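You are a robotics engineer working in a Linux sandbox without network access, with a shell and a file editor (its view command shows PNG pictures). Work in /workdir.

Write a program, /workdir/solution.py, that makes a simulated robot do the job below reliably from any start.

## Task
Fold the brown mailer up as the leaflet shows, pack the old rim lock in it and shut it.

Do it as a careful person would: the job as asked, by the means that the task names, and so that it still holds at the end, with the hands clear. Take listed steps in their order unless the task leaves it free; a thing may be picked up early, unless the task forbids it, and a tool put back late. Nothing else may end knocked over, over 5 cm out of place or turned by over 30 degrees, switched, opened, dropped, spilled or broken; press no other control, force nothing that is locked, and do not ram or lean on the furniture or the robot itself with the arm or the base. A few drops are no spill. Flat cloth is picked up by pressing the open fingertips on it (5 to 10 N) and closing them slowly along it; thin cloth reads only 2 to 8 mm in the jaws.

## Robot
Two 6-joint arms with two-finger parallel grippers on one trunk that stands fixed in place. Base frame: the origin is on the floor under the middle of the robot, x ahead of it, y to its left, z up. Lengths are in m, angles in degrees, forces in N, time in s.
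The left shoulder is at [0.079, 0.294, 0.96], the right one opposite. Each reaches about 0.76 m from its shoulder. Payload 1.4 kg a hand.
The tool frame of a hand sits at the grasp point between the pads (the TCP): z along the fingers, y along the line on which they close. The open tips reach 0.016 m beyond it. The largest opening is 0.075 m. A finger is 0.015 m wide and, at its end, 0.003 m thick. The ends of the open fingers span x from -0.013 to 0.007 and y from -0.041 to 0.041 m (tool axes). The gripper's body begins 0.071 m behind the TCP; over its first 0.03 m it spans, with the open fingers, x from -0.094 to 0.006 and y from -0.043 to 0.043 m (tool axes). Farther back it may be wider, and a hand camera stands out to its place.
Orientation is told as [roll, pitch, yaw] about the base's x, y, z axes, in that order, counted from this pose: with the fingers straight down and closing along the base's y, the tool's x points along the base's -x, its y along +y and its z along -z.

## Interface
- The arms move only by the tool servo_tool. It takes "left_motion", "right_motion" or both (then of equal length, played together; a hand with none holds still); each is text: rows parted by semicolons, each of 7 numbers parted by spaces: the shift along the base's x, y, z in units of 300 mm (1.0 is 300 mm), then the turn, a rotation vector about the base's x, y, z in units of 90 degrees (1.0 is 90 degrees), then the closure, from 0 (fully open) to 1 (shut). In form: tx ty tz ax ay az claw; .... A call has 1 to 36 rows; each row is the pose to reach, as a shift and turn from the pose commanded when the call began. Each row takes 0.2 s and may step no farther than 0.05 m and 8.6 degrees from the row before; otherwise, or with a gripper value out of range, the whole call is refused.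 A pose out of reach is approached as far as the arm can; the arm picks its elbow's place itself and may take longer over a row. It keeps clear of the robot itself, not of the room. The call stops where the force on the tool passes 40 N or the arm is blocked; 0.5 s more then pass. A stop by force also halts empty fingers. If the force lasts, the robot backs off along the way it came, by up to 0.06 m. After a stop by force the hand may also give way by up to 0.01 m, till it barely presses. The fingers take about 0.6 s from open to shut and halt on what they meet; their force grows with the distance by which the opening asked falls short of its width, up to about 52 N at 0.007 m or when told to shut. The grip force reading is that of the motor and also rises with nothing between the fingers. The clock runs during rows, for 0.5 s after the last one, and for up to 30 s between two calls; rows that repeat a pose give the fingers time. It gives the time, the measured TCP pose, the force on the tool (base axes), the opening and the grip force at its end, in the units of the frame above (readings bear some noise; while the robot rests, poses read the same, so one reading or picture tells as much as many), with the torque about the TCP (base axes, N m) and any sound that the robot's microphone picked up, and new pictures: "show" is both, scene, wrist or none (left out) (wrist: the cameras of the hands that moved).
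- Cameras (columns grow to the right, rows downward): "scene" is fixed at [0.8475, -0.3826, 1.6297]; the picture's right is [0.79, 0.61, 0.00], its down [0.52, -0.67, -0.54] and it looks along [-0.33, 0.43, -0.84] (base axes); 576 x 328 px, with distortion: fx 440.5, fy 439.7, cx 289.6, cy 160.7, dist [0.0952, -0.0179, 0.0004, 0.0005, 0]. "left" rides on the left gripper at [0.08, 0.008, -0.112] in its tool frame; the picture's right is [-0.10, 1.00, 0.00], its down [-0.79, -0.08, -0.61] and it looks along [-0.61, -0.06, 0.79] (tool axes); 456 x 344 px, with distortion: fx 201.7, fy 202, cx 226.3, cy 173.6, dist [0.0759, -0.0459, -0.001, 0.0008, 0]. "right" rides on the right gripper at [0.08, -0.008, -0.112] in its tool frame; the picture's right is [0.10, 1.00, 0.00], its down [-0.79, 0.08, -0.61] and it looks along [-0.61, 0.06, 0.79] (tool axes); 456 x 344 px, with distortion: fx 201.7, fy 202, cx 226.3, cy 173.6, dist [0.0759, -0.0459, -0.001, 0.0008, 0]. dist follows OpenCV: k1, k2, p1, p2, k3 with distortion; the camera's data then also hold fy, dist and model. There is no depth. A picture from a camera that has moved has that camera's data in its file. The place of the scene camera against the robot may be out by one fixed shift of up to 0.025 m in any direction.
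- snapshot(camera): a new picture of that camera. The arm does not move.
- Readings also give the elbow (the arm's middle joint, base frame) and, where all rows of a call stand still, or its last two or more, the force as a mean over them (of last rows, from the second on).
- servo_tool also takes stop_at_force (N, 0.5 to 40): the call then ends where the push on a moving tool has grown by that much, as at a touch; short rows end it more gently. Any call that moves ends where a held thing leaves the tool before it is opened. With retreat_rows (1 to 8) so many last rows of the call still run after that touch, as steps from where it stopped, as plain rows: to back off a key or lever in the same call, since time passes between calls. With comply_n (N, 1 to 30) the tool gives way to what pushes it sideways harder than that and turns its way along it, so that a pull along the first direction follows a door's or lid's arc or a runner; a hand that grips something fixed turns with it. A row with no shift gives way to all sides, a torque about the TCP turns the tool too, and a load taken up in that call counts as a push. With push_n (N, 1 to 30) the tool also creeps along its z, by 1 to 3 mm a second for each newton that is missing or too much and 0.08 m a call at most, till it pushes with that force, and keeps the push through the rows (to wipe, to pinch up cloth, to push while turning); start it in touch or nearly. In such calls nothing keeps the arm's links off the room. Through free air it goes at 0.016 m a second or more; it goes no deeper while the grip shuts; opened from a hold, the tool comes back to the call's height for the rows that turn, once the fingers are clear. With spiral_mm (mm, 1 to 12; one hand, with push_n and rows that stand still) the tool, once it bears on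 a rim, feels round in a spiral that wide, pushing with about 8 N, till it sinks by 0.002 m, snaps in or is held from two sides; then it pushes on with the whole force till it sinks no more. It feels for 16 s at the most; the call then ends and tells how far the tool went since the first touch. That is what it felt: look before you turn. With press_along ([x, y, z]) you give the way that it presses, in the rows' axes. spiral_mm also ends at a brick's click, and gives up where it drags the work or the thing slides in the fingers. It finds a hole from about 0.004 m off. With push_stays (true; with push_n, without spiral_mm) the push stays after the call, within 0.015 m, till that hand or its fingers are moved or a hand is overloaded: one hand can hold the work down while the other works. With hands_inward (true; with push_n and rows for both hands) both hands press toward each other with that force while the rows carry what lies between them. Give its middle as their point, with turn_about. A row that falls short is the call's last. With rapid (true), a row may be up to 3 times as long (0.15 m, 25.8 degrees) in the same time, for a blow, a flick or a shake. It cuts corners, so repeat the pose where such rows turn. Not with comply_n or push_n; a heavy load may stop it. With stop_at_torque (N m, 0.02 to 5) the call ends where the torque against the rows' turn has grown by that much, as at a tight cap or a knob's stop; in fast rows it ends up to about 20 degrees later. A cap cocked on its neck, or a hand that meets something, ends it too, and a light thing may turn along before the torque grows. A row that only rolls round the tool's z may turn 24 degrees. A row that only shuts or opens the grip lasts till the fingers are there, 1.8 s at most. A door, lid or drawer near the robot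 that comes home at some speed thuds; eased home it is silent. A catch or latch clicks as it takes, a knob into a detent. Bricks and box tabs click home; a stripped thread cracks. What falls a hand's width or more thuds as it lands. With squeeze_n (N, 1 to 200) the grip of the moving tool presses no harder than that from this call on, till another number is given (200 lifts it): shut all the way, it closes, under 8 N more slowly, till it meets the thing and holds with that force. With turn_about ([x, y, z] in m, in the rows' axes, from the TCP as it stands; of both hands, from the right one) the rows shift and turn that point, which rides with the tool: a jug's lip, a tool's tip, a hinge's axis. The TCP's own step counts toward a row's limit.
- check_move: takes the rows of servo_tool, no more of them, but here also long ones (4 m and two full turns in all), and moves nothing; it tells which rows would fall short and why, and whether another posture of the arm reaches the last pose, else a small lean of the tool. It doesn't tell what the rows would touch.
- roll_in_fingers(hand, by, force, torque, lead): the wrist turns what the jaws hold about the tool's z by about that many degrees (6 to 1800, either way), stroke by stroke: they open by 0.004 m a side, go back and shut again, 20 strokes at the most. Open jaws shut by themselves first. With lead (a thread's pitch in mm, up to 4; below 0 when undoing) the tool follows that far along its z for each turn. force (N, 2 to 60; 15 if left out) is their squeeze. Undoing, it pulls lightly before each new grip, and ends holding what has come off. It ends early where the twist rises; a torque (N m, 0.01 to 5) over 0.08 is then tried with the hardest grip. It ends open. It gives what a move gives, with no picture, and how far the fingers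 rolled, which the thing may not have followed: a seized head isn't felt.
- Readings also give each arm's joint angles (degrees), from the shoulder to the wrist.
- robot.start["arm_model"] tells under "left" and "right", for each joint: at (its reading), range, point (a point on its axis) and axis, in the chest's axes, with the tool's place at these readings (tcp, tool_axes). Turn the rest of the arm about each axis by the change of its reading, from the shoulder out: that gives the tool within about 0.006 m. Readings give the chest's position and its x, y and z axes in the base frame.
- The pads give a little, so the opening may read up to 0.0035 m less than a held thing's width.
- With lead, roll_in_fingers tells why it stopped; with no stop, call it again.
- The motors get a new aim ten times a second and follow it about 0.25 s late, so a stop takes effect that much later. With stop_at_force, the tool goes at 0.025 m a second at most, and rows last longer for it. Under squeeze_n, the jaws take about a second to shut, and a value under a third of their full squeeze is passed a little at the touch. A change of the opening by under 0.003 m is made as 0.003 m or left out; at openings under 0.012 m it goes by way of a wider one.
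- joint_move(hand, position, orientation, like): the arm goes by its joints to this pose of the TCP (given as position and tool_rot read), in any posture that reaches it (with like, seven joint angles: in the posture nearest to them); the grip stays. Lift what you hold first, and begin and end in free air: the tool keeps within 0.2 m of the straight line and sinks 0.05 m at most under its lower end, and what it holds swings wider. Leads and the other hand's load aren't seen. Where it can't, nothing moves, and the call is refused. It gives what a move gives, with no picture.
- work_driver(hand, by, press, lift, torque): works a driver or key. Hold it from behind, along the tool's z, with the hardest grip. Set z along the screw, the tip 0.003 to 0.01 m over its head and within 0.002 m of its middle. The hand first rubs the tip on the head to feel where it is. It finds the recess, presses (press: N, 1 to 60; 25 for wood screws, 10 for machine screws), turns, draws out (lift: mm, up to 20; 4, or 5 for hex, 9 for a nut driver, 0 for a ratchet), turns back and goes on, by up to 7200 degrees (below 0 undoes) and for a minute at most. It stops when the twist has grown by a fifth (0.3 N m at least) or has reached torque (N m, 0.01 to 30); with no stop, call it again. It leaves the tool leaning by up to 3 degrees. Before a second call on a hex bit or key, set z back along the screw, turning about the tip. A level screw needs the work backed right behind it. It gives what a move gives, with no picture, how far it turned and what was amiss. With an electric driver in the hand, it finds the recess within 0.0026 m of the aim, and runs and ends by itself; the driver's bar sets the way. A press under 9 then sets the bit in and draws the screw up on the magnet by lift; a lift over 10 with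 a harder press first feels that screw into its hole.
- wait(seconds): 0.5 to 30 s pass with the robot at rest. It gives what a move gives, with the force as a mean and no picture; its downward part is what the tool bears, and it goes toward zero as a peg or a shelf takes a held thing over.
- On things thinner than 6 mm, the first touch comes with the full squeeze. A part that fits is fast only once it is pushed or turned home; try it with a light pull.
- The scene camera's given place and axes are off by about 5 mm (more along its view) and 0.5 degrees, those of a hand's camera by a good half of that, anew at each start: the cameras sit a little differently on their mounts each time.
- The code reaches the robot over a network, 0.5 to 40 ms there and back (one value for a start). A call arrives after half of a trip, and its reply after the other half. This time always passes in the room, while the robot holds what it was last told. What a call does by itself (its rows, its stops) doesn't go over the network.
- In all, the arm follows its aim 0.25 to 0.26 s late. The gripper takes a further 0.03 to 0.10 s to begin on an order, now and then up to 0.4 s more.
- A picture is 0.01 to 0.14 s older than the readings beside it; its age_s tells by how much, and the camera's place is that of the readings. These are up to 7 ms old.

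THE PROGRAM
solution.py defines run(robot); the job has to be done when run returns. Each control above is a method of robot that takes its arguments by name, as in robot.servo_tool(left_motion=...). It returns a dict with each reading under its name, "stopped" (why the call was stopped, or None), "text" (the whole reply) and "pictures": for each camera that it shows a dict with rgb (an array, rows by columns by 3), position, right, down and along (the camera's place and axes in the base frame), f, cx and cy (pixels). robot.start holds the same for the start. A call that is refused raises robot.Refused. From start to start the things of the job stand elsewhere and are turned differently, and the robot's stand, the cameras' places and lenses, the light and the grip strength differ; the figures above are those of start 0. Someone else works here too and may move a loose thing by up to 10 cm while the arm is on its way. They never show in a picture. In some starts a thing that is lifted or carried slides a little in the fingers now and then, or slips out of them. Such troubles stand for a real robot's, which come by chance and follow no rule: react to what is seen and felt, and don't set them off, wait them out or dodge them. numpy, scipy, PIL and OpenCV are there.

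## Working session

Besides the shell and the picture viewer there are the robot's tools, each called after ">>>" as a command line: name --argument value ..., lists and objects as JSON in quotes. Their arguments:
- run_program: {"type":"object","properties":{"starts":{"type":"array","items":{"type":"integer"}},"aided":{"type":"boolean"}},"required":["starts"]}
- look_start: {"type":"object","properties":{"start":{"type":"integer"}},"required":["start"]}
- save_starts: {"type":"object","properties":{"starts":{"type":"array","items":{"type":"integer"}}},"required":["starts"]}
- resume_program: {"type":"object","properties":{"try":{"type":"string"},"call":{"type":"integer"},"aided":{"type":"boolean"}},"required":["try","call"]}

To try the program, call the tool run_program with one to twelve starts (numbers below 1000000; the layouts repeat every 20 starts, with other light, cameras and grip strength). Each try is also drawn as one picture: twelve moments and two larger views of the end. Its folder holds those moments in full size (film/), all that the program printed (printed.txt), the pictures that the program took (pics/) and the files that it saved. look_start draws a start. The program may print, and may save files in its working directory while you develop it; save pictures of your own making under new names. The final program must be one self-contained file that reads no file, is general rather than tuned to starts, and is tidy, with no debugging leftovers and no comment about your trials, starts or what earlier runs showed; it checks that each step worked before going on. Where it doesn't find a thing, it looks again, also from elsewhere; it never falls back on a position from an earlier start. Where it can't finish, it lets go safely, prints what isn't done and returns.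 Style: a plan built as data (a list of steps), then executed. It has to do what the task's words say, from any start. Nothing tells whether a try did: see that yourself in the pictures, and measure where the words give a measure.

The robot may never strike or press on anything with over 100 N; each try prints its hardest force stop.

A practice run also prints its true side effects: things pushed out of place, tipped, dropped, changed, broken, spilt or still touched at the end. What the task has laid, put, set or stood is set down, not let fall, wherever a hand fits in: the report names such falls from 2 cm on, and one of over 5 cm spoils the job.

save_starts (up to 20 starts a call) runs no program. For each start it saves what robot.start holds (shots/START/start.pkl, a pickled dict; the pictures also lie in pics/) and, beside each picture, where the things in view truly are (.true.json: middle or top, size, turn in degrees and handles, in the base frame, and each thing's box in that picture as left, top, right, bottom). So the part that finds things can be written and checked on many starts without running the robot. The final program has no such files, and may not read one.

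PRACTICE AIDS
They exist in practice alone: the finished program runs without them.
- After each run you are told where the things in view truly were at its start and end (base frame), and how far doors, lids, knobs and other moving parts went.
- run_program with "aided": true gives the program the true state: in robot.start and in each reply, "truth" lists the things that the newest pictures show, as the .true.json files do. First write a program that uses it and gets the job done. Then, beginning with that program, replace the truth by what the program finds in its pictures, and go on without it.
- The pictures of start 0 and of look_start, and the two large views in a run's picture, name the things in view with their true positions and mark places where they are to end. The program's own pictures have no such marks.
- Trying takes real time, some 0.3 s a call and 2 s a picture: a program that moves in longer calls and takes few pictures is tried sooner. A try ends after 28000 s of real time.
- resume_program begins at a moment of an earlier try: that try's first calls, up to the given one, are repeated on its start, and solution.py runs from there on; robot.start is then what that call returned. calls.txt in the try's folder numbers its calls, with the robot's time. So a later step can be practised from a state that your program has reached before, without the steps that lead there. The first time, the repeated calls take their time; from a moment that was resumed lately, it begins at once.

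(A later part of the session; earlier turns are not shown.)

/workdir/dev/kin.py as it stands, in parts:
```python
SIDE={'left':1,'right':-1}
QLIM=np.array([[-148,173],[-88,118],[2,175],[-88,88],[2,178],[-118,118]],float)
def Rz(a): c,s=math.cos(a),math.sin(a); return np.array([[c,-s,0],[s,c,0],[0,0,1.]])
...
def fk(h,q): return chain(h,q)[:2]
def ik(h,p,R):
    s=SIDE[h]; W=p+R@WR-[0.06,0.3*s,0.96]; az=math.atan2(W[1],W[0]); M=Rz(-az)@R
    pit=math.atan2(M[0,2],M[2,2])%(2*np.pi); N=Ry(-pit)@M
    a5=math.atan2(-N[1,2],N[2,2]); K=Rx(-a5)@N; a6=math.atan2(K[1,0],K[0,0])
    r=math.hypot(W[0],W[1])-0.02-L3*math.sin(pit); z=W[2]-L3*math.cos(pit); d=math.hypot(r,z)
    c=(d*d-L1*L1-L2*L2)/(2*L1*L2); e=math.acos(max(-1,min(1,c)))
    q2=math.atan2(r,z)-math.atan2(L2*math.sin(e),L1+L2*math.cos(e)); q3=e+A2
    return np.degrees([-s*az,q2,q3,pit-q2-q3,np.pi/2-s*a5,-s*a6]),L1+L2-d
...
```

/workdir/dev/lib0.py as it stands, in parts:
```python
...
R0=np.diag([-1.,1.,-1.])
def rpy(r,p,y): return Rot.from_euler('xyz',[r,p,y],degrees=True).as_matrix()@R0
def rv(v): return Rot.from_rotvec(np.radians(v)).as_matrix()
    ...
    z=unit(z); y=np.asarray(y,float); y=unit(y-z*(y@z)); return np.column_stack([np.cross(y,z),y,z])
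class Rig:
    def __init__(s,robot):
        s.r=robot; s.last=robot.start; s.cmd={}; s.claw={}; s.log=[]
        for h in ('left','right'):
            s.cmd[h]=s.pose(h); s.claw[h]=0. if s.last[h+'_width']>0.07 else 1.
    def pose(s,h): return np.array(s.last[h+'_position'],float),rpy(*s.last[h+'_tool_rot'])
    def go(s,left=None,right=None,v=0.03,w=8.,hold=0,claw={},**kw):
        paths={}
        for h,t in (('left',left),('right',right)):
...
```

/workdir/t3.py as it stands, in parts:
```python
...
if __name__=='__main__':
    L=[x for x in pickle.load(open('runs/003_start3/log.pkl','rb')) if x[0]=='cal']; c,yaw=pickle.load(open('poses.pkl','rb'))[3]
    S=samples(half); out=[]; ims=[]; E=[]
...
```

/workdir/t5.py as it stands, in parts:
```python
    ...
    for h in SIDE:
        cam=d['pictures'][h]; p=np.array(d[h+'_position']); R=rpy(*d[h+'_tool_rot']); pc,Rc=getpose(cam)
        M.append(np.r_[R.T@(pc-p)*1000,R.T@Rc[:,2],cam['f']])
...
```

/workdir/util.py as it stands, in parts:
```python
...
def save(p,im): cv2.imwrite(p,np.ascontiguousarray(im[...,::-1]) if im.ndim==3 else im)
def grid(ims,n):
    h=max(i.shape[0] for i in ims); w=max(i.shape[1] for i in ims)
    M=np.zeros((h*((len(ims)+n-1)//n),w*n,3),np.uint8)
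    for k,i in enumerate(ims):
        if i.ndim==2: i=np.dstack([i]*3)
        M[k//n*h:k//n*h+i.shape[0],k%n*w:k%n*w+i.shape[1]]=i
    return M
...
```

View /workdir/v/a.png

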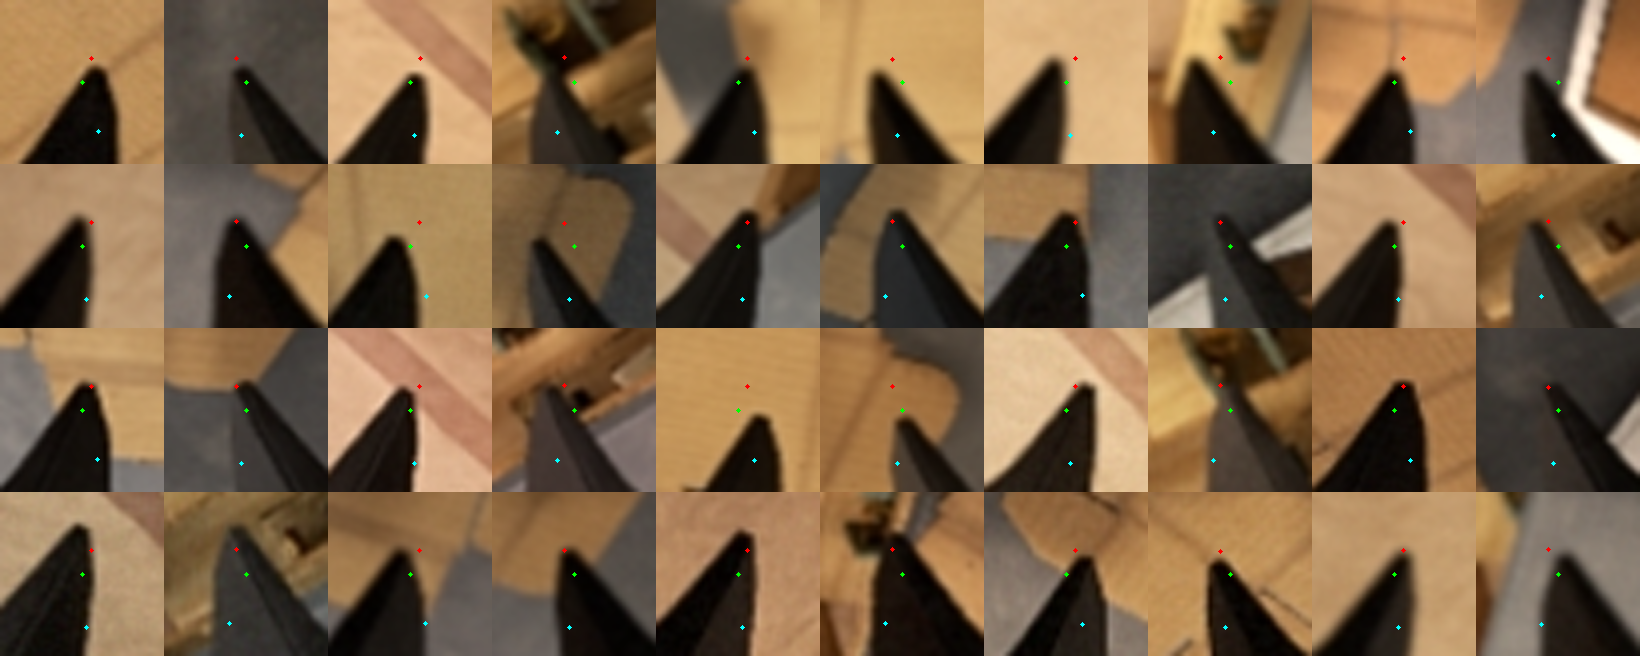

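```bash
cd /workdir; cat > dev/lib1.py <<'EOF'
TIP=np.array([0.0005,0,0.0155])
class Rig:
    def __init__(s,robot,state=None):
        s.r=robot; s.last=robot.start; s.log=[]; s.ncall=0; s.T={}
        s.cmd={h:s.read(h) for h in SIDE}; s.claw={h:0. for h in SIDE}
        s.dq={'left':np.array([-0.15,-0.07,0.31,0.34,1.18,-2.29]),'right':np.array([0.45,-0.09,0.5,-0.48,1.61,-2.25])}
        s.fr={h:np.zeros(6) for h in SIDE}; s.dirn={h:np.zeros(6) for h in SIDE}
        s.aim={h:s.tip(h) for h in SIDE}
        if state: s.__dict__.update(pickle.load(open(state,'rb')))
        s.note(s.last)
    def mark(s,name):
        pickle.dump({k:v for k,v in s.__dict__.items() if k not in('r','log')},open(name+'.pkl','wb')); s.out('MARK',name,'call',s.ncall)
    def out(s,*a): print(*a,file=open('out.txt','a'))
    def note(s,r):
        for t in r.get('truth',[]): s.T[t['name'].replace('brown mailer ','')]=t
    def read(s,h): return np.array(s.last[h+'_position'],float),rpy(*s.last[h+'_tool_rot'])
    def tip(s,h):
        p,R=fk(h,ik(h,*s.read(h))[0]+s.dq[h]); return p+R@TIP,R
    def go(s,left=None,right=None,v=0.03,w=7.5,hold=0,claw={},**kw):
        paths={}
        for h,t in (('left',left),('right',right)):
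            if t is None: continue
            if isinstance(t,tuple): t=[t]
            paths[h]=[s.aim[h]]+[(np.array(p,float),R) for p,R in t]
        nseg=max(len(p) for p in paths.values())-1
        rows={h:[] for h in paths}
        for k in range(nseg):
            n=1
            for h,P in paths.items():
                (p0,Ra),(p1,Rb)=P[min(k,len(P)-1)],P[min(k+1,len(P)-1)]
                n=max(n,math.ceil(np.linalg.norm(p1-p0)/v),math.ceil(np.degrees(Rot.from_matrix(Rb@Ra.T).magnitude())/w))
            for h,P in paths.items():
                (p0,Ra),(p1,Rb)=P[min(k,len(P)-1)],P[min(k+1,len(P)-1)]
                d=Rot.from_matrix(Rb@Ra.T).as_rotvec()
                rows[h]+=[(p0+(p1-p0)*i/n,Rot.from_rotvec(d*i/n).as_matrix()@Ra) for i in range(1,n+1)]
        for h in rows:
            rows[h]+=[rows[h][-1]]*hold; s.claw[h]=claw.get(h,s.claw[h])
            p,R=s.aim[h]; q0=ik(h,p-R@TIP,R)[0]; s.aim[h]=rows[h][-1]; out=[]
            for p,R in rows[h]:
                q,sl=ik(h,p-R@TIP,R)
                if sl<0 or np.any(q<QLIM[:,0]) or np.any(q>QLIM[:,1]): s.out('REACH',h,np.round(q),sl)
                s.dirn[h]=np.clip(s.dirn[h]+(q-q0)/0.15,-1,1); q0=q
                out.append(fk(h,q-s.dq[h]+s.fr[h]*s.dirn[h]))
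            rows[h]=out
        N=len(next(iter(rows.values())))
        for a in range(0,N,36):
            args=dict(kw)
            if a+36<N: args.pop('show',None)
            for h in rows:
                p0,Ra=s.cmd[h]
                args[h+'_motion']=';'.join(' '.join('%.6f'%x for x in [*((p-p0)/0.3),*(Rot.from_matrix(R@Ra.T).as_rotvec()/(np.pi/2)),s.claw[h]]) for p,R in rows[h][a:a+36])
                s.cmd[h]=rows[h][a:a+36][-1]
            s.last=s.r.servo_tool(**args); s.ncall+=1; s.note(s.last)
            s.log.append(('move',list(rows),dict(s.cmd),s.last,dict(s.dirn),dict(s.aim)))
            if s.last['stopped']:
                s.out('STOPPED',s.last['stopped'])
                for h in rows: s.cmd[h]=s.read(h); s.aim[h]=s.tip(h)
                break
        return s.last
    def snap(s,cam,tag=''):
        r=s.r.snapshot(camera=cam); s.ncall+=1; s.note(r); s.log.append((tag,cam,r,s.last)); return r
    def dump(s): pickle.dump(s.log,open('log.pkl','wb'))
    def box(s):
        m=s.T['brown mailer']; c=np.array(m['centre']); a=np.radians(m['yaw']); c[2]=0.74
        return c,Rz(a)
    def say(s,tag,hs=('left','right'),parts=()):
        c,A=s.B; m=s.T['brown mailer']
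        out='%s t=%.1f box%s %s/%s'%(tag,s.last['time'],np.round(A.T@(m['centre']-c)*1000).astype(int).tolist(),m['yaw'],m['tilt'])
        for h in hs:
            p,R=s.tip(h); pa,Ra=s.aim[h]
            out+=' |%s %s e%s F%s'%(h[0],np.round(A.T@(p-c)*1000,1).tolist(),np.round(A.T@(p-pa)*1000,1).tolist(),np.round(A.T@s.last[h+'_wrist_force']).astype(int).tolist())
        now={t['name'].replace('brown mailer ',''):t for t in s.last.get('truth',[])}
        out+=' '+' '.join('%s=%.0f'%(''.join(w[0] for w in k.split()),t['now']) for k,t in now.items() if abs(t.get('now',0))>=1)
        for line in s.last['text'].split('\n'):
            if 'sound' in line or 'click' in line or 'hear' in line: out+=' '+line
        s.out(out)
    def P(s,u,v,z): c,A=s.B; return c+A@np.array([u,v,z])/1000
    def O(s,cam,tilt=0,toward=0):
        """camera side at azimuth cam (box frame); fingers lean by tilt so that they point toward azimuth toward"""
        A=s.B[1]; t=np.radians(toward)
        return A@rv(np.array([np.sin(t),-np.cos(t),0])*tilt)@Rz(np.radians(cam-180))@R0
EOF
python3 - <<'EOF'
s=open('/workdir/dev/lib0.py').read()
open('/workdir/dev/base.py','w').write(s[:s.index('class Rig')])
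EOF
cat > dev/e3.py <<'EOF'
def run(robot):
    g=Rig(robot); g.B=g.box(); P,O=g.P,g.O
    try:
        Rl=O(170,20,-90); Rr=O(180,30,90)
        g.go(left=(P(0,10,100),Rl),right=(P(40,-110,100),Rr),claw={'left':1,'right':1})
        g.go(left=(P(0,-5,20),Rl),right=(P(40,-108,20),Rr)); g.say('above')
        for z in (10,4,-2,-8):
            g.go(left=(P(0,-5,z),Rl),right=(P(40,-108,max(z,-3)),Rr),v=0.005); g.say('down')
        g.snap('right','a'); g.mark('m1')
        for v in (-102,-98,-94,-91):
            g.go(right=(P(40,v,-3),Rr),v=0.003); g.say('in',['right'])
        g.snap('right','a')
        for a in (3,8,15,25,40,60,75,90):
            r=42; g.go(right=(P(40,-49.5-r*np.cos(np.radians(a)),1+r*np.sin(np.radians(a))),Rr),v=0.004); g.say('arc%d'%a,['right'])
            if a in (15,40,90): g.snap('right','a')
        g.go(right=(P(40,-110,45),Rr),v=0.01); g.say('back',['right']); g.snap('right','a')
        g.go(right=(P(40,-110,45),Rr),hold=20); g.say('wait'); g.mark('m2')
    finally: g.dump()
EOF
cat > mk.sh <<'EOF'
#!/bin/bash
cd /workdir; cat dev/base.py dev/kin.py dev/lib1.py dev/$1.py > solution.py
EOF
cat > show.py <<'EOF'
import sys,glob
from util import *
d=sorted(glob.glob('runs/*'))[-1] if len(sys.argv)<2 or sys.argv[1]=='-' else glob.glob('runs/%s*'%sys.argv[1])[0]
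print(d); print(open(d+'/out.txt').read())
L=[x for x in pickle.load(open(d+'/log.pkl','rb')) if x[0]!='move']
ims=[]
for t,c,r,l in L:
    im=r['pictures'][c]['rgb']; im=np.clip((im/255.)**0.8*255,0,255).astype(np.uint8)
    if c=='scene': im=im[:,60:516].copy()
    cv2.putText(im,'%s %.0f'%(t,l['time']),(3,14),0,0.5,(0,255,255),1); ims.append(im)
if ims: save('v/a.png',grid(ims[-16:],4 if len(ims)>6 else 3))
EOF
chmod +x mk.sh; ./mk.sh e3
```

```text
(no output)
```

>>> run_program --starts '[3]' --aided true

```text
start 3: the program ran to its end; ended at 27 s after 26 calls; force stops 0; side effects: lock mailer is still touched; picture: runs/004_start3/film.png
truly, at the start (base frame, m): brown mailer middle [0.392, -0.008, 0.741], turned -16.0 degrees; old rim lock middle [0.588, -0.172, 0.75], turned 35.0 degrees; brown mailer inside top [0.393, -0.004, 0.743], turned -16.0 degrees; brown mailer front wall middle [0.373, -0.078, 0.741], turned to 0.0 degrees (shut 90.0, open 0.0); brown mailer left back ear middle [0.31, 0.09, 0.741], turned to 0.0 degrees (shut 90.0, open 0.0); brown mailer left inner wall middle [0.232, 0.037, 0.741], turned to 0.0 degrees (shut 90.0, open 0.0); brown mailer left wall top middle [0.258, 0.03, 0.741], turned to -0.0 degrees (shut 90.0, open 0.0); brown mailer left outer wall middle [0.284, 0.023, 0.741], turned to -0.0 degrees (shut 90.0, open 0.0); brown mailer left front ear middle [0.271, -0.048, 0.741], turned to -0.0 degrees (shut 90.0, open 0.0); brown mailer right front ear middle [0.475, -0.106, 0.741], turned to -0.0 degrees (shut 90.0, open 0.0); brown mailer left lid wing middle [0.341, 0.159, 0.741], turned to 0.0 degrees (shut 90.0, open 0.0); brown mailer back wall middle [0.412, 0.063, 0.741],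 turned to -0.0 degrees (shut 90.0, open 0.0); brown mailer lid middle [0.432, 0.132, 0.741], turned to -0.0 degrees (shut 90.0, open 0.0); brown mailer right outer wall middle [0.501, -0.038, 0.741], turned to -0.0 degrees (shut 90.0, open 0.0); brown mailer right wall top middle [0.527, -0.045, 0.741], turned to 0.0 degrees (shut 90.0, open 0.0); brown mailer tuck flap middle [0.45, 0.198, 0.741], turned to -0.0 degrees (shut 90.0, open 0.0)
truly, at the end (base frame, m): brown mailer middle [0.392, -0.008, 0.741], turned -16.0 degrees; old rim lock middle [0.588, -0.172, 0.75], turned 35.0 degrees; brown mailer inside top [0.393, -0.004, 0.743], turned -16.0 degrees; brown mailer front wall middle [0.373, -0.078, 0.741], turned to 0.0 degrees (shut 90.0, open 0.0); brown mailer back wall middle [0.412, 0.063, 0.741], turned to -0.0 degrees (shut 90.0, open 0.0); brown mailer right front ear middle [0.475, -0.106, 0.742], turned to 0.0 degrees (shut 90.0, open 0.0); brown mailer right outer wall middle [0.501, -0.038, 0.741], turned to 0.0 degrees (shut 90.0, open 0.0); brown mailer left outer wall middle [0.284, 0.023, 0.741], turned to 0.0 degrees (shut 90.0, open 0.0); brown mailer right back ear middle [0.514, 0.033, 0.742], turned to 0.0 degrees (shut 90.0, open 0.0); brown mailer right wall top middle [0.527, -0.045, 0.741], turned to -0.0 degrees (shut 90.0, open 0.0); brown mailer left front ear middle [0.271, -0.048, 0.741], turned to 0.0 degrees (shut 90.0, open 0.0); brown mailer left back ear middle [0.31, 0.09, 0.741], turned to 0.0 degrees (shut 90.0, open 0.0); brown mailer lid middle [0.432, 0.132, 0.741], turned to 0.0 degrees (shut 90.0, open 0.0); brown mailer left wall top middle [0.258, 0.03, 0.741], turned to -0.0 degrees (shut 90.0, open 0.0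); brown mailer right inner wall middle [0.553, -0.053, 0.741], turned to 0.0 degrees (shut 90.0, open 0.0); brown mailer right lid wing middle [0.522, 0.108, 0.741], turned to 0.0 degrees (shut 90.0, open 0.0)
truly, parts that move: brown mailer front wall turns from 90 (shut) to 0 (open) degrees: 0 at the start, 0 to 0 on the way, 0 at the end; brown mailer left back ear turns from 90 (shut) to 0 (open) degrees: 0 at the start, 0 to 0 on the way, 0 at the end; brown mailer left inner wall turns from 90 (shut) to 0 (open) degrees: 0 at the start, 0 to 0 on the way, 0 at the end; brown mailer left wall top turns from 90 (shut) to 0 (open) degrees: -0 at the start, -0 to -0 on the way, -0 at the end; brown mailer left outer wall turns from 90 (shut) to 0 (open) degrees: -0 at the start, -0 to -0 on the way, 0 at the end; brown mailer left front ear turns from 90 (shut) to 0 (open) degrees: -0 at the start, -0 to -0 on the way, 0 at the end; brown mailer right front ear turns from 90 (shut) to 0 (open) degrees: -0 at the start, -0 to -0 on the way, 0 at the end; brown mailer left lid wing turns from 90 (shut) to 0 (open) degrees: 0 at the start, 0 to 0 on the way, 0 at the end
```

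```bash
cd /workdir; python3 show.py
```

```text
runs/004_start3
above t=3.3 box[0, 0, 1] -16.0/0 |l [3.4, -4.3, 27.3] e[3.4, 0.7, 7.3] F[0, 0, 2] |r [41.6, -106.4, 24.2] e[1.6, 1.6, 4.2] F[-2, -1, 2] 
down t=4.5 box[0, 0, 1] -16.0/0 |l [2.5, -3.9, 16.6] e[2.5, 1.1, 6.6] F[-1, 1, 1] |r [42.3, -106.9, 14.4] e[2.3, 1.1, 4.4] F[0, 0, 2] 
down t=5.4 box[0, 0, 1] -16.0/0 |l [3.3, -4.2, 10.3] e[3.3, 0.8, 6.3] F[-1, 1, 2] |r [42.3, -107.2, 8.1] e[2.3, 0.8, 4.1] F[0, 0, 2] 
down t=6.4 box[0, 0, 1] -16.0/0 |l [4.1, -4.2, 5.2] e[4.1, 0.8, 7.2] F[1, 0, 2] |r [42.4, -107.1, 1.9] e[2.4, 0.9, 3.9] F[1, 1, 2] 
down t=7.3 box[0, 0, 1] -16.0/0 |l [3.9, -4.5, 4.4] e[3.9, 0.5, 12.4] F[0, 2, 4] |r [41.7, -107.5, -0.1] e[1.7, 0.5, 2.9] F[-1, -1, 2] 
MARK m1 call 7
in t=8.3 box[0, 0, 1] -16.0/0 |r [39.8, -104.8, -0.9] e[-0.2, -2.8, 2.1] F[-3, -2, 0] 
in t=9.3 box[0, 0, 1] -16.0/0 |r [39.2, -101.1, -1.2] e[-0.8, -3.1, 1.8] F[-3, -3, 2] 
in t=10.2 box[0, 0, 1] -16.0/0 |r [38.6, -98.8, -1.2] e[-1.4, -4.8, 1.8] F[-3, -3, 2] 
in t=11.2 box[0, 0, 1] -16.0/0 |r [39.2, -98.5, -1.3] e[-0.8, -7.5, 1.7] F[-3, -4, 2] 
arc3 t=12.2 box[0, 0, 1] -16.0/0 |r [39.2, -98.5, -0.9] e[-0.8, -7.1, -4.1] F[-1, -3, -1] 
arc8 t=12.9 box[0, 0, 1] -16.0/0 |r [36.3, -98.7, -0.6] e[-3.7, -7.6, -7.4] F[0, -1, -2] 
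arc15 t=13.9 box[0, 0, 1] -16.0/0 |r [38.0, -94.5, 5.2] e[-2.0, -4.4, -6.6] F[0, -1, -3] 
arc25 t=14.9 box[0, 0, 1] -16.0/0 |r [37.8, -90.8, 12.2] e[-2.2, -3.2, -6.5] F[0, -1, -3] 
arc40 t=16.0 box[0, 0, 1] -16.0/0 |r [37.9, -85.1, 22.2] e[-2.1, -3.4, -5.8] F[1, 0, -3] 
arc60 t=17.4 box[0, 0, 1] -16.0/0 |r [38.2, -72.1, 32.2] e[-1.8, -1.6, -5.1] F[0, -1, -1] 
arc75 t=18.6 box[0, 0, 1] -16.0/0 |r [38.1, -62.7, 36.8] e[-1.9, -2.3, -4.7] F[0, -1, -2] 
arc90 t=19.7 box[0, 0, 1] -16.0/0 |r [40.3, -50.7, 43.5] e[0.3, -1.2, 0.5] F[-2, -1, 1] 
back t=21.7 box[0, 0, 1] -16.0/0 |r [40.6, -109.5, 41.4] e[0.6, 0.5, -3.6] F[2, 2, -2] 
wait t=26.5 box[0, 0, 1] -16.0/0 |l [3.9, -4.6, 4.4] e[3.9, 0.4, 12.4] F[-1, 0, 4] |r [40.5, -109.6, 41.4] e[0.5, 0.4, -3.6] F[3, 2, -2] 
MARK m2 call 26
```

View /workdir/v/a.png

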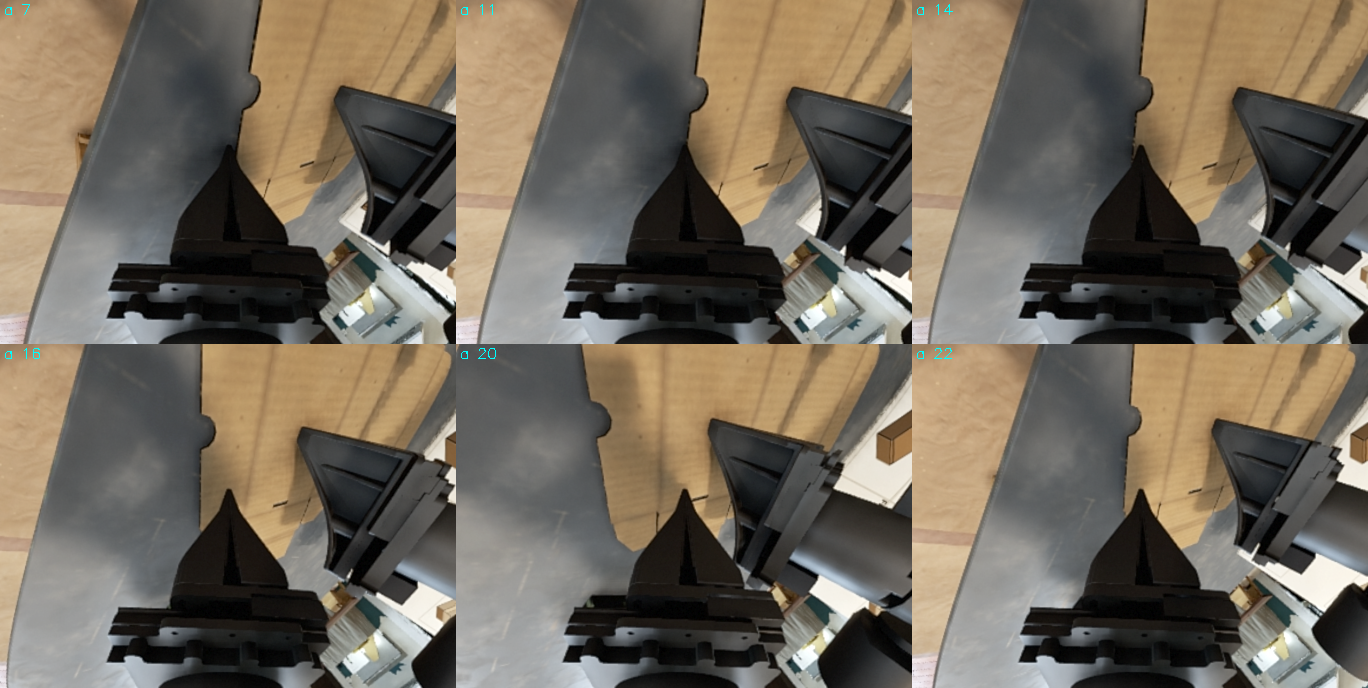

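```bash
cd /workdir; cat > dev/e4.py <<'EOF'
def ang(g,k):
    return g.T[k]['now']
def run(robot):
    g=Rig(robot); g.B=g.box(); P,O=g.P,g.O
    try:
        Rl=O(170,20,-90); Rr=O(180,30,90)
        g.go(left=(P(0,10,100),Rl),right=(P(40,-110,100),Rr),claw={'left':1,'right':1})
        g.go(left=(P(0,5,20),Rl),right=(P(40,-108,20),Rr))
        g.go(left=(P(0,5,-25),Rl),v=0.008); g.say('hold'); g.snap('right','a'); g.mark('m1')
        for tilt,push,cl in ((10,12,1),(20,12,1),(30,14,1),(45,14,1),(0,12,0),(25,12,0),(45,12,0)):
            Rr=O(180,tilt,90); d=Rr[:,1]*np.sign(Rr[:,1]@g.B[1][:,1])*0.038*(1-cl)
            Q=lambda u,v,z:(P(u,v,z)+d,Rr)
            g.go(right=[Q(40,-110,25)],claw={'right':cl},hold=1)
            g.go(right=[Q(40,-108,-6),Q(40,-98+push,-5)],v=0.005); g.say('-- %d %d %d in'%(tilt,push,cl),['right'])
            for z in (2,6,10,14,20):
                g.go(right=Q(40,-98+push,z),v=0.003); g.say('up',['right'])
            g.snap('right','a')
            if ang(g,'front wall')>3: break
        g.mark('m2')
    finally: g.dump()
EOF
./mk.sh e4
```

```text
(no output)
```

>>> run_program --starts '[3]' --aided true

```text
start 3: the program ran to its end; ended at 72 s after 60 calls; force stops 0; side effects: lock mailer is still touched; picture: runs/005_start3/film.png
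truly, at the start (base frame, m): brown mailer middle [0.392, -0.008, 0.741], turned -16.0 degrees; old rim lock middle [0.588, -0.172, 0.75], turned 35.0 degrees; brown mailer inside top [0.393, -0.004, 0.743], turned -16.0 degrees; brown mailer front wall middle [0.373, -0.078, 0.741], turned to 0.0 degrees (shut 90.0, open 0.0); brown mailer left back ear middle [0.31, 0.09, 0.741], turned to 0.0 degrees (shut 90.0, open 0.0); brown mailer left inner wall middle [0.232, 0.037, 0.741], turned to 0.0 degrees (shut 90.0, open 0.0); brown mailer left wall top middle [0.258, 0.03, 0.741], turned to -0.0 degrees (shut 90.0, open 0.0); brown mailer left outer wall middle [0.284, 0.023, 0.741], turned to -0.0 degrees (shut 90.0, open 0.0); brown mailer left front ear middle [0.271, -0.048, 0.741], turned to -0.0 degrees (shut 90.0, open 0.0); brown mailer right front ear middle [0.475, -0.106, 0.741], turned to -0.0 degrees (shut 90.0, open 0.0); brown mailer left lid wing middle [0.341, 0.159, 0.741], turned to 0.0 degrees (shut 90.0, open 0.0); brown mailer back wall middle [0.412, 0.063, 0.741], turned to -0.0 degrees (shut 90.0, open 0.0); brown mailer lid middle [0.432, 0.132, 0.741], turned to -0.0 degrees (shut 90.0, open 0.0); brown mailer right outer wall middle [0.501, -0.038, 0.741], turned to -0.0 degrees (shut 90.0, open 0.0); brown mailer right wall top middle [0.527, -0.045, 0.741], turned to 0.0 degrees (shut 90.0, open 0.0); brown mailer tuck flap middle [0.45, 0.198, 0.741], turned to -0.0 degrees (shut 90.0, open 0.0)
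truly, at the end (base frame, m): brown mailer middle [0.393, -0.008, 0.741], turned -16.0 degrees; old rim lock middle [0.588, -0.172, 0.75], turned 35.0 degrees; brown mailer inside top [0.394, -0.004, 0.743], turned -16.0 degrees; brown mailer front wall middle [0.373, -0.078, 0.742], turned to 0.0 degrees (shut 90.0, open 0.0); brown mailer back wall middle [0.412, 0.063, 0.742], turned to 0.0 degrees (shut 90.0, open 0.0); brown mailer right front ear middle [0.475, -0.106, 0.742], turned to 0.0 degrees (shut 90.0, open 0.0); brown mailer right outer wall middle [0.501, -0.038, 0.742], turned to 0.0 degrees (shut 90.0, open 0.0); brown mailer right back ear middle [0.514, 0.033, 0.742], turned to 0.0 degrees (shut 90.0, open 0.0); brown mailer left outer wall middle [0.284, 0.022, 0.741], turned to 0.0 degrees (shut 90.0, open 0.0); brown mailer left back ear middle [0.31, 0.09, 0.742], turned to 0.0 degrees (shut 90.0, open 0.0); brown mailer right wall top middle [0.527, -0.045, 0.742], turned to -0.0 degrees (shut 90.0, open 0.0); brown mailer lid middle [0.432, 0.132, 0.742], turned to -0.0 degrees (shut 90.0, open 0.0); brown mailer left front ear middle [0.271, -0.049, 0.742], turned to 0.0 degrees (shut 90.0, open 0.0); brown mailer left wall top middle [0.258, 0.03, 0.742], turned to -0.0 degrees (shut 90.0, open 0.0); brown mailer right inner wall middle [0.553, -0.053, 0.742], turned to -0.0 degrees (shut 90.0, open 0.0); brown mailer right lid wing middle [0.522, 0.108, 0.742], turned to 0.0 degrees (shut 90.0, open 0.0)
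truly, parts that move: brown mailer front wall turns from 90 (shut) to 0 (open) degrees: 0 at the start, 0 to 0.1 on the way, 0 at the end; brown mailer left back ear turns from 90 (shut) to 0 (open) degrees: 0 at the start, 0 to 0 on the way, 0 at the end; brown mailer left inner wall turns from 90 (shut) to 0 (open) degrees: 0 at the start, 0 to 0 on the way, 0 at the end; brown mailer left wall top turns from 90 (shut) to 0 (open) degrees: -0 at the start, -0 to -0 on the way, -0 at the end; brown mailer left outer wall turns from 90 (shut) to 0 (open) degrees: -0 at the start, -0 to -0 on the way, 0 at the end; brown mailer left front ear turns from 90 (shut) to 0 (open) degrees: -0 at the start, -0 to -0 on the way, 0 at the end; brown mailer right front ear turns from 90 (shut) to 0 (open) degrees: -0 at the start, -0 to -0 on the way, 0 at the end; brown mailer left lid wing turns from 90 (shut) to 0 (open) degrees: 0 at the start, 0 to 0 on the way, 0 at the end
```

```bash
cd /workdir; python3 show.py
```

```text
runs/005_start3
hold t=5.0 box[0, 0, 1] -16.0/0 |l [2.7, 3.5, 2.7] e[2.7, -1.5, 27.7] F[-3, 2, 10] |r [42.3, -106.9, 24.5] e[2.3, 1.1, 4.5] F[1, 0, 2] 
MARK m1 call 4
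-- 10 12 1 in t=9.4 box[0, 0, 1] -16.0/0 |r [40.9, -98.2, -1.2] e[0.9, -12.2, 3.8] F[-3, -6, 4] 
up t=10.5 box[0, 0, 1] -16.0/0 |r [40.8, -98.2, -0.5] e[0.8, -12.2, -2.5] F[-2, -4, 0] 
up t=11.5 box[0, 0, 1] -16.0/0 |r [39.2, -98.2, 0.8] e[-0.8, -12.2, -5.2] F[0, -3, -1] 
up t=12.4 box[0, 0, 1] -16.0/0 |r [38.9, -97.7, 2.4] e[-1.1, -11.7, -7.6] F[0, -2, -1] 
up t=13.4 box[0, 0, 1] -16.0/0 |r [38.0, -93.0, 6.0] e[-2.0, -7.0, -8.0] F[1, 0, -1] 
up t=14.5 box[0, 0, 1] -16.0/0 |r [38.8, -92.1, 12.3] e[-1.2, -6.1, -7.7] F[1, 0, -3] 
-- 20 12 1 in t=18.7 box[0, 0, 1] -16.0/0 |r [41.1, -98.1, -1.1] e[1.1, -12.1, 3.9] F[-3, -8, 4] 
up t=19.8 box[0, 0, 1] -16.0/0 |r [39.7, -98.4, -0.1] e[-0.3, -12.4, -2.1] F[-1, -4, 0] 
up t=20.8 box[0, 0, 1] -16.0/0 |r [39.1, -98.2, 0.3] e[-0.9, -12.2, -5.7] F[0, -3, 0] 
up t=21.7 box[0, 0, 1] -16.0/0 |r [36.5, -98.3, 0.6] e[-3.5, -12.3, -9.4] F[0, -2, -2] 
up t=22.7 box[0, 0, 1] -16.0/0 |r [36.9, -93.3, 7.2] e[-3.1, -7.3, -6.8] F[-2, -2, -1] 
up t=23.8 box[0, 0, 1] -16.0/0 |r [38.6, -92.0, 11.7] e[-1.4, -6.0, -8.3] F[0, -1, -3] 
-- 30 14 1 in t=28.0 box[0, 0, 1] -16.0/0 |r [42.3, -97.9, -1.3] e[2.3, -13.9, 3.7] F[-3, -8, 5] 
up t=29.1 box[0, 0, 1] -16.0/0 |r [42.4, -97.8, -0.8] e[2.4, -13.8, -2.8] F[-1, -8, 2] 
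up t=30.1 box[0, 0, 1] -16.0/0 |r [41.7, -98.1, -0.6] e[1.7, -14.1, -6.6] F[0, -5, 0] 
up t=31.0 box[0, 0, 1] -16.0/0 |r [37.5, -98.2, -0.2] e[-2.5, -14.2, -10.2] F[0, -4, -2] 
up t=32.0 box[0, 0, 1] -16.0/0 |r [34.4, -94.2, 3.8] e[-5.6, -10.2, -10.2] F[0, -1, -3] 
up t=33.1 box[0, 0, 1] -16.0/0 |r [38.8, -89.3, 12.1] e[-1.2, -5.3, -7.9] F[3, 0, -4] 
-- 45 14 1 in t=37.5 box[0, 0, 1] -16.0/0 |r [41.4, -97.2, -1.5] e[1.4, -13.2, 3.5] F[-2, -10, 6] 
up t=38.6 box[0, 1, 1] -16.0/0 |r [42.0, -97.3, -0.6] e[2.0, -13.3, -2.6] F[0, -6, -2] 
up t=39.6 box[0, 1, 1] -16.0/0 |r [42.0, -97.3, -0.5] e[2.0, -13.3, -6.5] F[1, -7, 0] 
up t=40.5 box[0, 1, 1] -16.0/0 |r [41.9, -97.2, 0.0] e[1.9, -13.2, -10.0] F[2, -4, 0] 
up t=41.5 box[1, 1, 1] -16.0/0 |r [37.4, -90.0, 5.2] e[-2.6, -6.0, -8.8] F[-1, -1, -2] 
up t=42.6 box[1, 1, 1] -16.0/0 |r [40.1, -88.1, 11.4] e[0.1, -4.1, -8.6] F[1, -1, -2] 
-- 0 12 0 in t=47.1 box[1, 1, 1] -16.0/0 |r [44.1, -69.1, 1.8] e[4.1, -21.1, 6.8] F[-2, -4, 3] 
up t=48.3 box[1, 1, 1] -16.0/0 |r [43.5, -69.4, 2.2] e[3.5, -21.4, 0.2] F[-3, -3, 0] 
up t=49.3 box[1, 1, 1] -16.0/0 |r [40.8, -69.7, 2.5] e[0.8, -21.7, -3.5] F[-1, -2, 0] 
up t=50.2 box[1, 1, 1] -16.0/0 |r [39.2, -70.3, 3.9] e[-0.8, -22.3, -6.1] F[-1, -2, 0] 
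up t=51.1 box[1, 1, 1] -16.0/0 |r [37.7, -71.9, 5.5] e[-2.3, -23.9, -8.5] F[-1, 0, -2] 
up t=52.3 box[1, 1, 1] -16.0/0 |r [37.9, -71.4, 10.7] e[-2.1, -23.4, -9.3] F[0, -1, -4] 
-- 25 12 0 in t=57.0 box[1, 0, 1] -16.0/0 |r [42.1, -78.7, 14.6] e[2.1, -27.1, 3.6] F[-4, -4, 5] 
up t=58.1 box[1, 0, 1] -16.0/0 |r [40.7, -74.7, 16.1] e[0.7, -23.1, -1.9] F[-3, -2, 1] 
up t=59.1 box[1, 0, 1] -16.0/0 |r [40.9, -74.5, 16.6] e[0.9, -23.0, -5.4] F[0, -1, 0] 
up t=60.0 box[1, 0, 1] -16.0/0 |r [39.5, -75.2, 17.0] e[-0.5, -23.6, -9.1] F[0, 0, -2] 
up t=61.0 box[1, 0, 1] -16.0/0 |r [38.9, -75.7, 20.2] e[-1.1, -24.1, -9.9] F[0, 0, -3] 
up t=62.1 box[1, 0, 1] -16.0/0 |r [39.0, -75.3, 25.9] e[-1.0, -23.7, -10.1] F[1, 1, -2] 
-- 45 12 0 in t=66.5 box[1, 0, 1] -16.0/0 |r [41.6, -79.7, 26.5] e[1.6, -20.6, 4.6] F[-3, -2, 4] 
up t=67.6 box[1, 0, 1] -16.0/0 |r [39.8, -78.3, 26.5] e[-0.2, -19.1, -2.3] F[2, 0, -2] 
up t=68.5 box[1, 0, 1] -16.0/0 |r [39.0, -78.8, 27.0] e[-1.0, -19.7, -5.8] F[1, 0, -3] 
up t=69.5 box[1, 0, 1] -16.0/0 |r [38.6, -78.9, 30.7] e[-1.4, -19.7, -6.2] F[1, 1, -2] 
up t=70.5 box[1, 0, 1] -16.0/0 |r [37.9, -79.3, 34.9] e[-2.1, -20.2, -5.9] F[1, 0, -3] 
up t=71.6 box[1, 0, 1] -16.0/0 |r [37.4, -79.5, 39.2] e[-2.6, -20.4, -7.7] F[1, 0, -3] 
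MARK m2 call 60
```

```bash
cd /workdir; python3 -c "
from k import *
L=[x for x in pickle.load(open('runs/005_start3/log.pkl','rb')) if x[0]=='move']
print(L[-3][3]['text'][-500:])
L=L[:3]+[x for x in pickle.load(open('runs/004_start3/log.pkl','rb')) if x[0]=='move'][-9:]
for _,hs,cmd,r,dirn,aim in L:
    for h in hs: print(h[0],np.round(ik(h,*cmd[h])[0]-ik(h,np.array(r[h+'_position']),rpy(*r[h+'_tool_rot']))[0],2),np.round(dirn[h],1))
"
cat > dev/e4.py <<'EOF'
def ang(g,k):
    return g.T[k]['now']
def run(robot):
    g=Rig(robot); g.B=g.box(); P,O=g.P,g.O
    try:
        Rl=O(170,25,-90); Rr=O(180,30,90)
        g.go(left=(P(0,40,100),Rl),right=(P(40,-110,100),Rr),claw={'left':1,'right':1})
        g.go(left=(P(0,35,20),Rl),right=(P(40,-108,20),Rr))
        g.go(left=[(P(0,35,-5),Rl),(P(0,35,-55),Rl)],v=0.008); g.say('hold'); g.snap('right','a'); g.mark('m1')
        for tilt,push,cl in ((0,15,0),(25,15,0),(45,15,0),(15,28,1),(5,30,0),(30,30,0),(15,45,1),(5,45,0)):
            Rr=O(180,tilt if tilt>5 else 8,90); d=Rr[:,1]*np.sign(Rr[:,1]@g.B[1][:,1])*0.038*(1-cl)
            Q=lambda u,v,z:(P(u,v,z)+d,Rr)
            g.go(right=[Q(40,-110,25)],claw={'right':cl},hold=1)
            g.go(right=[Q(40,-106,-6),Q(40,-98+push,-5)],v=0.005); g.say('-- %d %d %d in'%(tilt,push,cl),['right'])
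            for z in (4,10,16,22):
                g.go(right=Q(40,-98+push,z),v=0.003); g.say('up',['right'])
            g.snap('right','a')
            if ang(g,'front wall')>3: break
        g.mark('m2')
    finally: g.dump()
EOF
./mk.sh e4
```

```text
 [0.2609, 0.1681, 1.1059]
right_position: [0.4063, -0.1037, 0.7869]
right_tool_rot: [46.4, 2.7, -17.1]
right_wrist_force: [1.1, 0.3, -2.3]
right_ft_torque: [0.04, -0.06, 0.04]
right_width: 0.075
right_grip_force: 0.1
right_joint angles: [10.5, 37.9, 0.0, 118.8, -0.8, 48.9, 37.9]
right_elbow: [0.239, -0.267, 1.1682]
right joints allow a turn about the tool's z of: [80.0, -160.0]
chest position: [-0.0002, 0.0003, 0.9601]
chest axes: [[1.0, 0.0, 0.0001], [0.0, 1.0, -0.0001], [-0.0001, 0.0001, 1.0]]
l [-0.33  0.87 -0.54  0.17 -0.31 -0.41] [-1.  1. -1. -1. -1. -1.]
r [-0.37  0.49  0.49 -0.57 -0.72  0.09] [-1.  1.  1. -1. -1.  1.]
l [-0.    1.15 -0.37  0.18 -0.27  0.06] [ 1.   1.   1.  -1.  -0.6  1. ]
r [-0.18  0.75  0.42 -0.68 -0.64  0.05] [ 0.8  1.   1.  -1.  -0.5  1. ]
l [ 0.26  3.4   0.17 -2.79  0.89  0.03] [ 1.   1.   1.  -1.  -0.6  1. ]
r [ 0.57 -0.71 -0.72  0.03 -0.18  0.78] [ 0.9 -1.  -1.   1.   1.   0.9]
r [ 0.3  -0.76 -0.44  0.41 -0.18  0.56] [ 1. -1. -1.  1.  1.  1.]
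r [ 0.22 -0.78 -0.5   0.64 -0.02  0.28] [ 1. -1. -1.  1.  1.  1.]
r [ 0.3  -0.7  -0.47  0.46  0.18  0.42] [ 1. -1. -1.  1.  1.  1.]
r [ 0.18 -0.81 -0.15  0.33  0.43  0.39] [ 1. -1. -1.  1.  1.  1.]
r [ 0.24 -0.56 -0.44  0.48  0.4   0.45] [ 1.   0.6 -1.   1.   1.   1. ]
r [ 0.27  0.23 -0.46  0.47  0.38  0.45] [ 1.  1. -1.  1.  1.  1.]
r [-0.21 -0.74  0.43  0.04 -0.43 -0.04] [-1. -1.  1.  1. -1. -1.]
r [-0.2  -0.69  0.33  0.13 -0.46 -0.14] [-1. -1.  1.  1. -1. -1.]
```

>>> run_program --starts '[3]' --aided true

```text
start 3: the program ran to its end; ended at 63 s after 46 calls; force stops 0; side effects: lock mailer is still touched; lock mailer front is still touched; picture: runs/006_start3/film.png
truly, at the start (base frame, m): brown mailer middle [0.392, -0.008, 0.741], turned -16.0 degrees; old rim lock middle [0.588, -0.172, 0.75], turned 35.0 degrees; brown mailer inside top [0.393, -0.004, 0.743], turned -16.0 degrees; brown mailer front wall middle [0.373, -0.078, 0.741], turned to 0.0 degrees (shut 90.0, open 0.0); brown mailer left back ear middle [0.31, 0.09, 0.741], turned to 0.0 degrees (shut 90.0, open 0.0); brown mailer left inner wall middle [0.232, 0.037, 0.741], turned to 0.0 degrees (shut 90.0, open 0.0); brown mailer left wall top middle [0.258, 0.03, 0.741], turned to -0.0 degrees (shut 90.0, open 0.0); brown mailer left outer wall middle [0.284, 0.023, 0.741], turned to -0.0 degrees (shut 90.0, open 0.0); brown mailer left front ear middle [0.271, -0.048, 0.741], turned to -0.0 degrees (shut 90.0, open 0.0); brown mailer right front ear middle [0.475, -0.106, 0.741], turned to -0.0 degrees (shut 90.0, open 0.0); brown mailer left lid wing middle [0.341, 0.159, 0.741], turned to 0.0 degrees (shut 90.0, open 0.0); brown mailer back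 wall middle [0.412, 0.063, 0.741], turned to -0.0 degrees (shut 90.0, open 0.0); brown mailer lid middle [0.432, 0.132, 0.741], turned to -0.0 degrees (shut 90.0, open 0.0); brown mailer right outer wall middle [0.501, -0.038, 0.741], turned to -0.0 degrees (shut 90.0, open 0.0); brown mailer right wall top middle [0.527, -0.045, 0.741], turned to 0.0 degrees (shut 90.0, open 0.0); brown mailer tuck flap middle [0.45, 0.198, 0.741], turned to -0.0 degrees (shut 90.0, open 0.0)
truly, at the end (base frame, m): brown mailer middle [0.392, -0.009, 0.741], turned -16.0 degrees; old rim lock middle [0.588, -0.172, 0.75], turned 35.0 degrees; brown mailer inside top [0.394, -0.005, 0.743], turned -16.0 degrees; brown mailer back wall middle [0.412, 0.062, 0.741], turned to 0.0 degrees (shut 90.0, open 0.0); brown mailer front wall middle [0.373, -0.079, 0.743], turned to 3.7 degrees (shut 90.0, open 0.0); brown mailer right front ear middle [0.475, -0.107, 0.743], turned to 0.0 degrees (shut 90.0, open 0.0); brown mailer right outer wall middle [0.501, -0.039, 0.742], turned to 0.0 degrees (shut 90.0, open 0.0); brown mailer right back ear middle [0.514, 0.032, 0.741], turned to 0.0 degrees (shut 90.0, open 0.0); brown mailer lid middle [0.432, 0.132, 0.741], turned to -0.0 degrees (shut 90.0, open 0.0); brown mailer left back ear middle [0.31, 0.089, 0.741], turned to 0.0 degrees (shut 90.0, open 0.0); brown mailer right wall top middle [0.527, -0.046, 0.742], turned to -0.0 degrees (shut 90.0, open 0.0); brown mailer left outer wall middle [0.284, 0.022, 0.742], turned to 0.0 degrees (shut 90.0, open 0.0); brown mailer right lid wing middle [0.523, 0.107, 0.741], turned to 0.0 degrees (shut 90.0, open 0.0); brown mailer right inner wall middle [0.553, -0.053, 0.742], turned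 to -0.0 degrees (shut 90.0, open 0.0); brown mailer left lid wing middle [0.341, 0.158, 0.741], turned to 0.0 degrees (shut 90.0, open 0.0); brown mailer left wall top middle [0.258, 0.029, 0.742], turned to -0.0 degrees (shut 90.0, open 0.0)
truly, parts that move: brown mailer front wall turns from 90 (shut) to 0 (open) degrees: 0 at the start, 0 to 3.7 on the way, 3.7 at the end; brown mailer left back ear turns from 90 (shut) to 0 (open) degrees: 0 at the start, 0 to 0 on the way, 0 at the end; brown mailer left inner wall turns from 90 (shut) to 0 (open) degrees: 0 at the start, 0 to 0 on the way, 0 at the end; brown mailer left wall top turns from 90 (shut) to 0 (open) degrees: -0 at the start, -0 to -0 on the way, -0 at the end; brown mailer left outer wall turns from 90 (shut) to 0 (open) degrees: -0 at the start, -0 to -0 on the way, 0 at the end; brown mailer left front ear turns from 90 (shut) to 0 (open) degrees: -0 at the start, -0 to -0 on the way, 0 at the end; brown mailer right front ear turns from 90 (shut) to 0 (open) degrees: -0 at the start, -0 to -0 on the way, 0 at the end; brown mailer left lid wing turns from 90 (shut) to 0 (open) degrees: 0 at the start, 0 to 0 on the way, 0 at the end
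```

```bash
cd /workdir; python3 show.py
```

```text
runs/006_start3
hold t=6.3 box[0, 0, 1] -16.0/0 |l [2.4, 34.1, 0.3] e[2.4, -0.9, 55.3] F[-2, 6, 20] |r [41.6, -107.1, 24.4] e[1.6, 0.9, 4.4] F[-1, -1, 2] 
MARK m1 call 4
-- 0 15 0 in t=10.6 box[0, 0, 1] -16.0/0 |r [39.5, -58.7, 3.3] e[-0.5, -13.3, 3.0] F[-5, -8, 2] 
up t=11.9 box[0, 0, 1] -16.0/0 |r [39.6, -58.6, 5.2] e[-0.4, -13.2, -4.1] F[-2, -6, -1] fw=1
up t=13.1 box[0, 0, 1] -16.0/0 |r [37.7, -55.1, 8.6] e[-2.3, -9.7, -6.7] F[0, -1, -1] fw=1
up t=14.2 box[0, 0, 1] -16.0/0 |r [40.0, -52.8, 12.1] e[0.0, -7.4, -9.2] F[0, -1, -2] fw=1
up t=15.4 box[0, 0, 1] -16.0/0 |r [39.5, -51.2, 18.4] e[-0.5, -5.8, -8.9] F[-2, -2, -1] fw=1
-- 25 15 0 in t=19.7 box[0, 0, 1] -16.0/0 |r [43.3, -61.7, 14.6] e[3.3, -13.1, 3.5] F[-3, -6, 4] fw=1
up t=21.1 box[0, 0, 1] -16.0/0 |r [42.8, -61.8, 15.1] e[2.8, -13.2, -5.0] F[-5, -6, 1] fw=2
up t=22.2 box[0, 0, 1] -16.0/0 |r [40.4, -61.7, 16.5] e[0.4, -13.1, -9.5] F[-1, -3, -2] fw=1
up t=23.4 box[0, 0, 1] -16.0/0 |r [39.3, -56.7, 23.8] e[-0.7, -8.1, -8.2] F[0, 0, -3] fw=1
up t=24.5 box[0, 0, 1] -16.0/0 |r [41.2, -54.8, 29.4] e[1.2, -6.2, -8.6] F[0, -2, -2] fw=1
-- 45 15 0 in t=29.0 box[0, 0, 1] -16.0/0 |r [43.3, -69.2, 25.8] e[3.3, -13.1, 4.0] F[-4, -11, 8] fw=1
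up t=30.3 box[0, 0, 1] -16.0/0 |r [43.6, -69.4, 26.4] e[3.6, -13.2, -4.5] F[0, -5, 0] fw=1
up t=31.5 box[0, 0, 1] -16.0/0 |r [43.5, -69.3, 26.2] e[3.5, -13.2, -10.7] F[1, -4, -1] fw=1
up t=32.6 box[0, 0, 1] -16.0/0 |r [35.5, -65.5, 30.3] e[-4.5, -9.4, -12.6] F[-1, -2, -4] 
up t=33.8 box[0, 0, 1] -16.0/0 |r [39.2, -59.9, 40.8] e[-0.8, -3.8, -8.1] F[0, 0, -3] 
-- 15 28 1 in t=39.1 box[0, 0, 1] -16.0/0 |r [40.7, -97.6, -1.3] e[0.7, -27.6, 3.7] F[-3, -10, 6] 
up t=40.5 box[0, 0, 1] -16.0/0 |r [41.0, -97.6, -0.6] e[1.0, -27.6, -4.6] F[-1, -7, 2] 
up t=41.6 box[0, 0, 1] -16.0/0 |r [41.1, -97.6, -0.4] e[1.1, -27.6, -10.4] F[1, -6, 0] 
up t=42.8 box[0, 0, 1] -16.0/0 |r [34.8, -97.9, 1.2] e[-5.2, -27.9, -14.8] F[3, -2, -2] 
up t=43.9 box[0, 0, 1] -16.0/0 |r [35.7, -78.4, 14.1] e[-4.3, -8.4, -7.9] F[-3, -2, 0] 
-- 5 30 0 in t=48.4 box[0, 0, 1] -16.0/0 |r [39.8, -58.0, 1.4] e[-0.2, -27.7, 1.1] F[-3, -9, 3] 
up t=49.8 box[0, 0, 1] -16.0/0 |r [39.7, -58.1, 2.7] e[-0.3, -27.7, -6.6] F[-2, -8, 0] 
up t=50.9 box[0, 0, 1] -16.0/0 |r [40.0, -58.0, 4.6] e[-0.0, -27.6, -10.7] F[1, -5, -1] fw=3
up t=52.1 box[0, 0, 1] -16.0/0 |r [39.8, -58.2, 6.2] e[-0.2, -27.8, -15.1] F[3, -3, -4] fw=4
up t=53.2 box[0, 0, 1] -16.0/0 |r [38.0, -38.6, 18.6] e[-2.0, -8.3, -8.7] F[2, 0, -2] fw=1
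-- 30 30 0 in t=58.2 box[0, -1, 1] -16.0/0 |r [43.7, -61.7, 15.6] e[3.7, -26.7, 1.6] F[-4, -12, 8] 
up t=59.5 box[0, -1, 1] -16.0/0 |r [43.8, -61.6, 16.2] e[3.8, -26.6, -6.8] F[0, -9, 2] 
up t=60.7 box[0, -1, 1] -16.0/0 |r [43.8, -61.7, 16.4] e[3.8, -26.6, -12.6] F[0, -8, 0] 
up t=61.8 box[0, -1, 1] -16.0/0 |r [43.7, -61.6, 16.5] e[3.7, -26.5, -18.5] F[3, -6, -4] 
up t=63.0 box[0, -1, 1] -16.0/0 |r [43.6, -61.7, 19.3] e[3.6, -26.6, -21.7] F[3, -4, -4] fw=4
MARK m2 call 46
```

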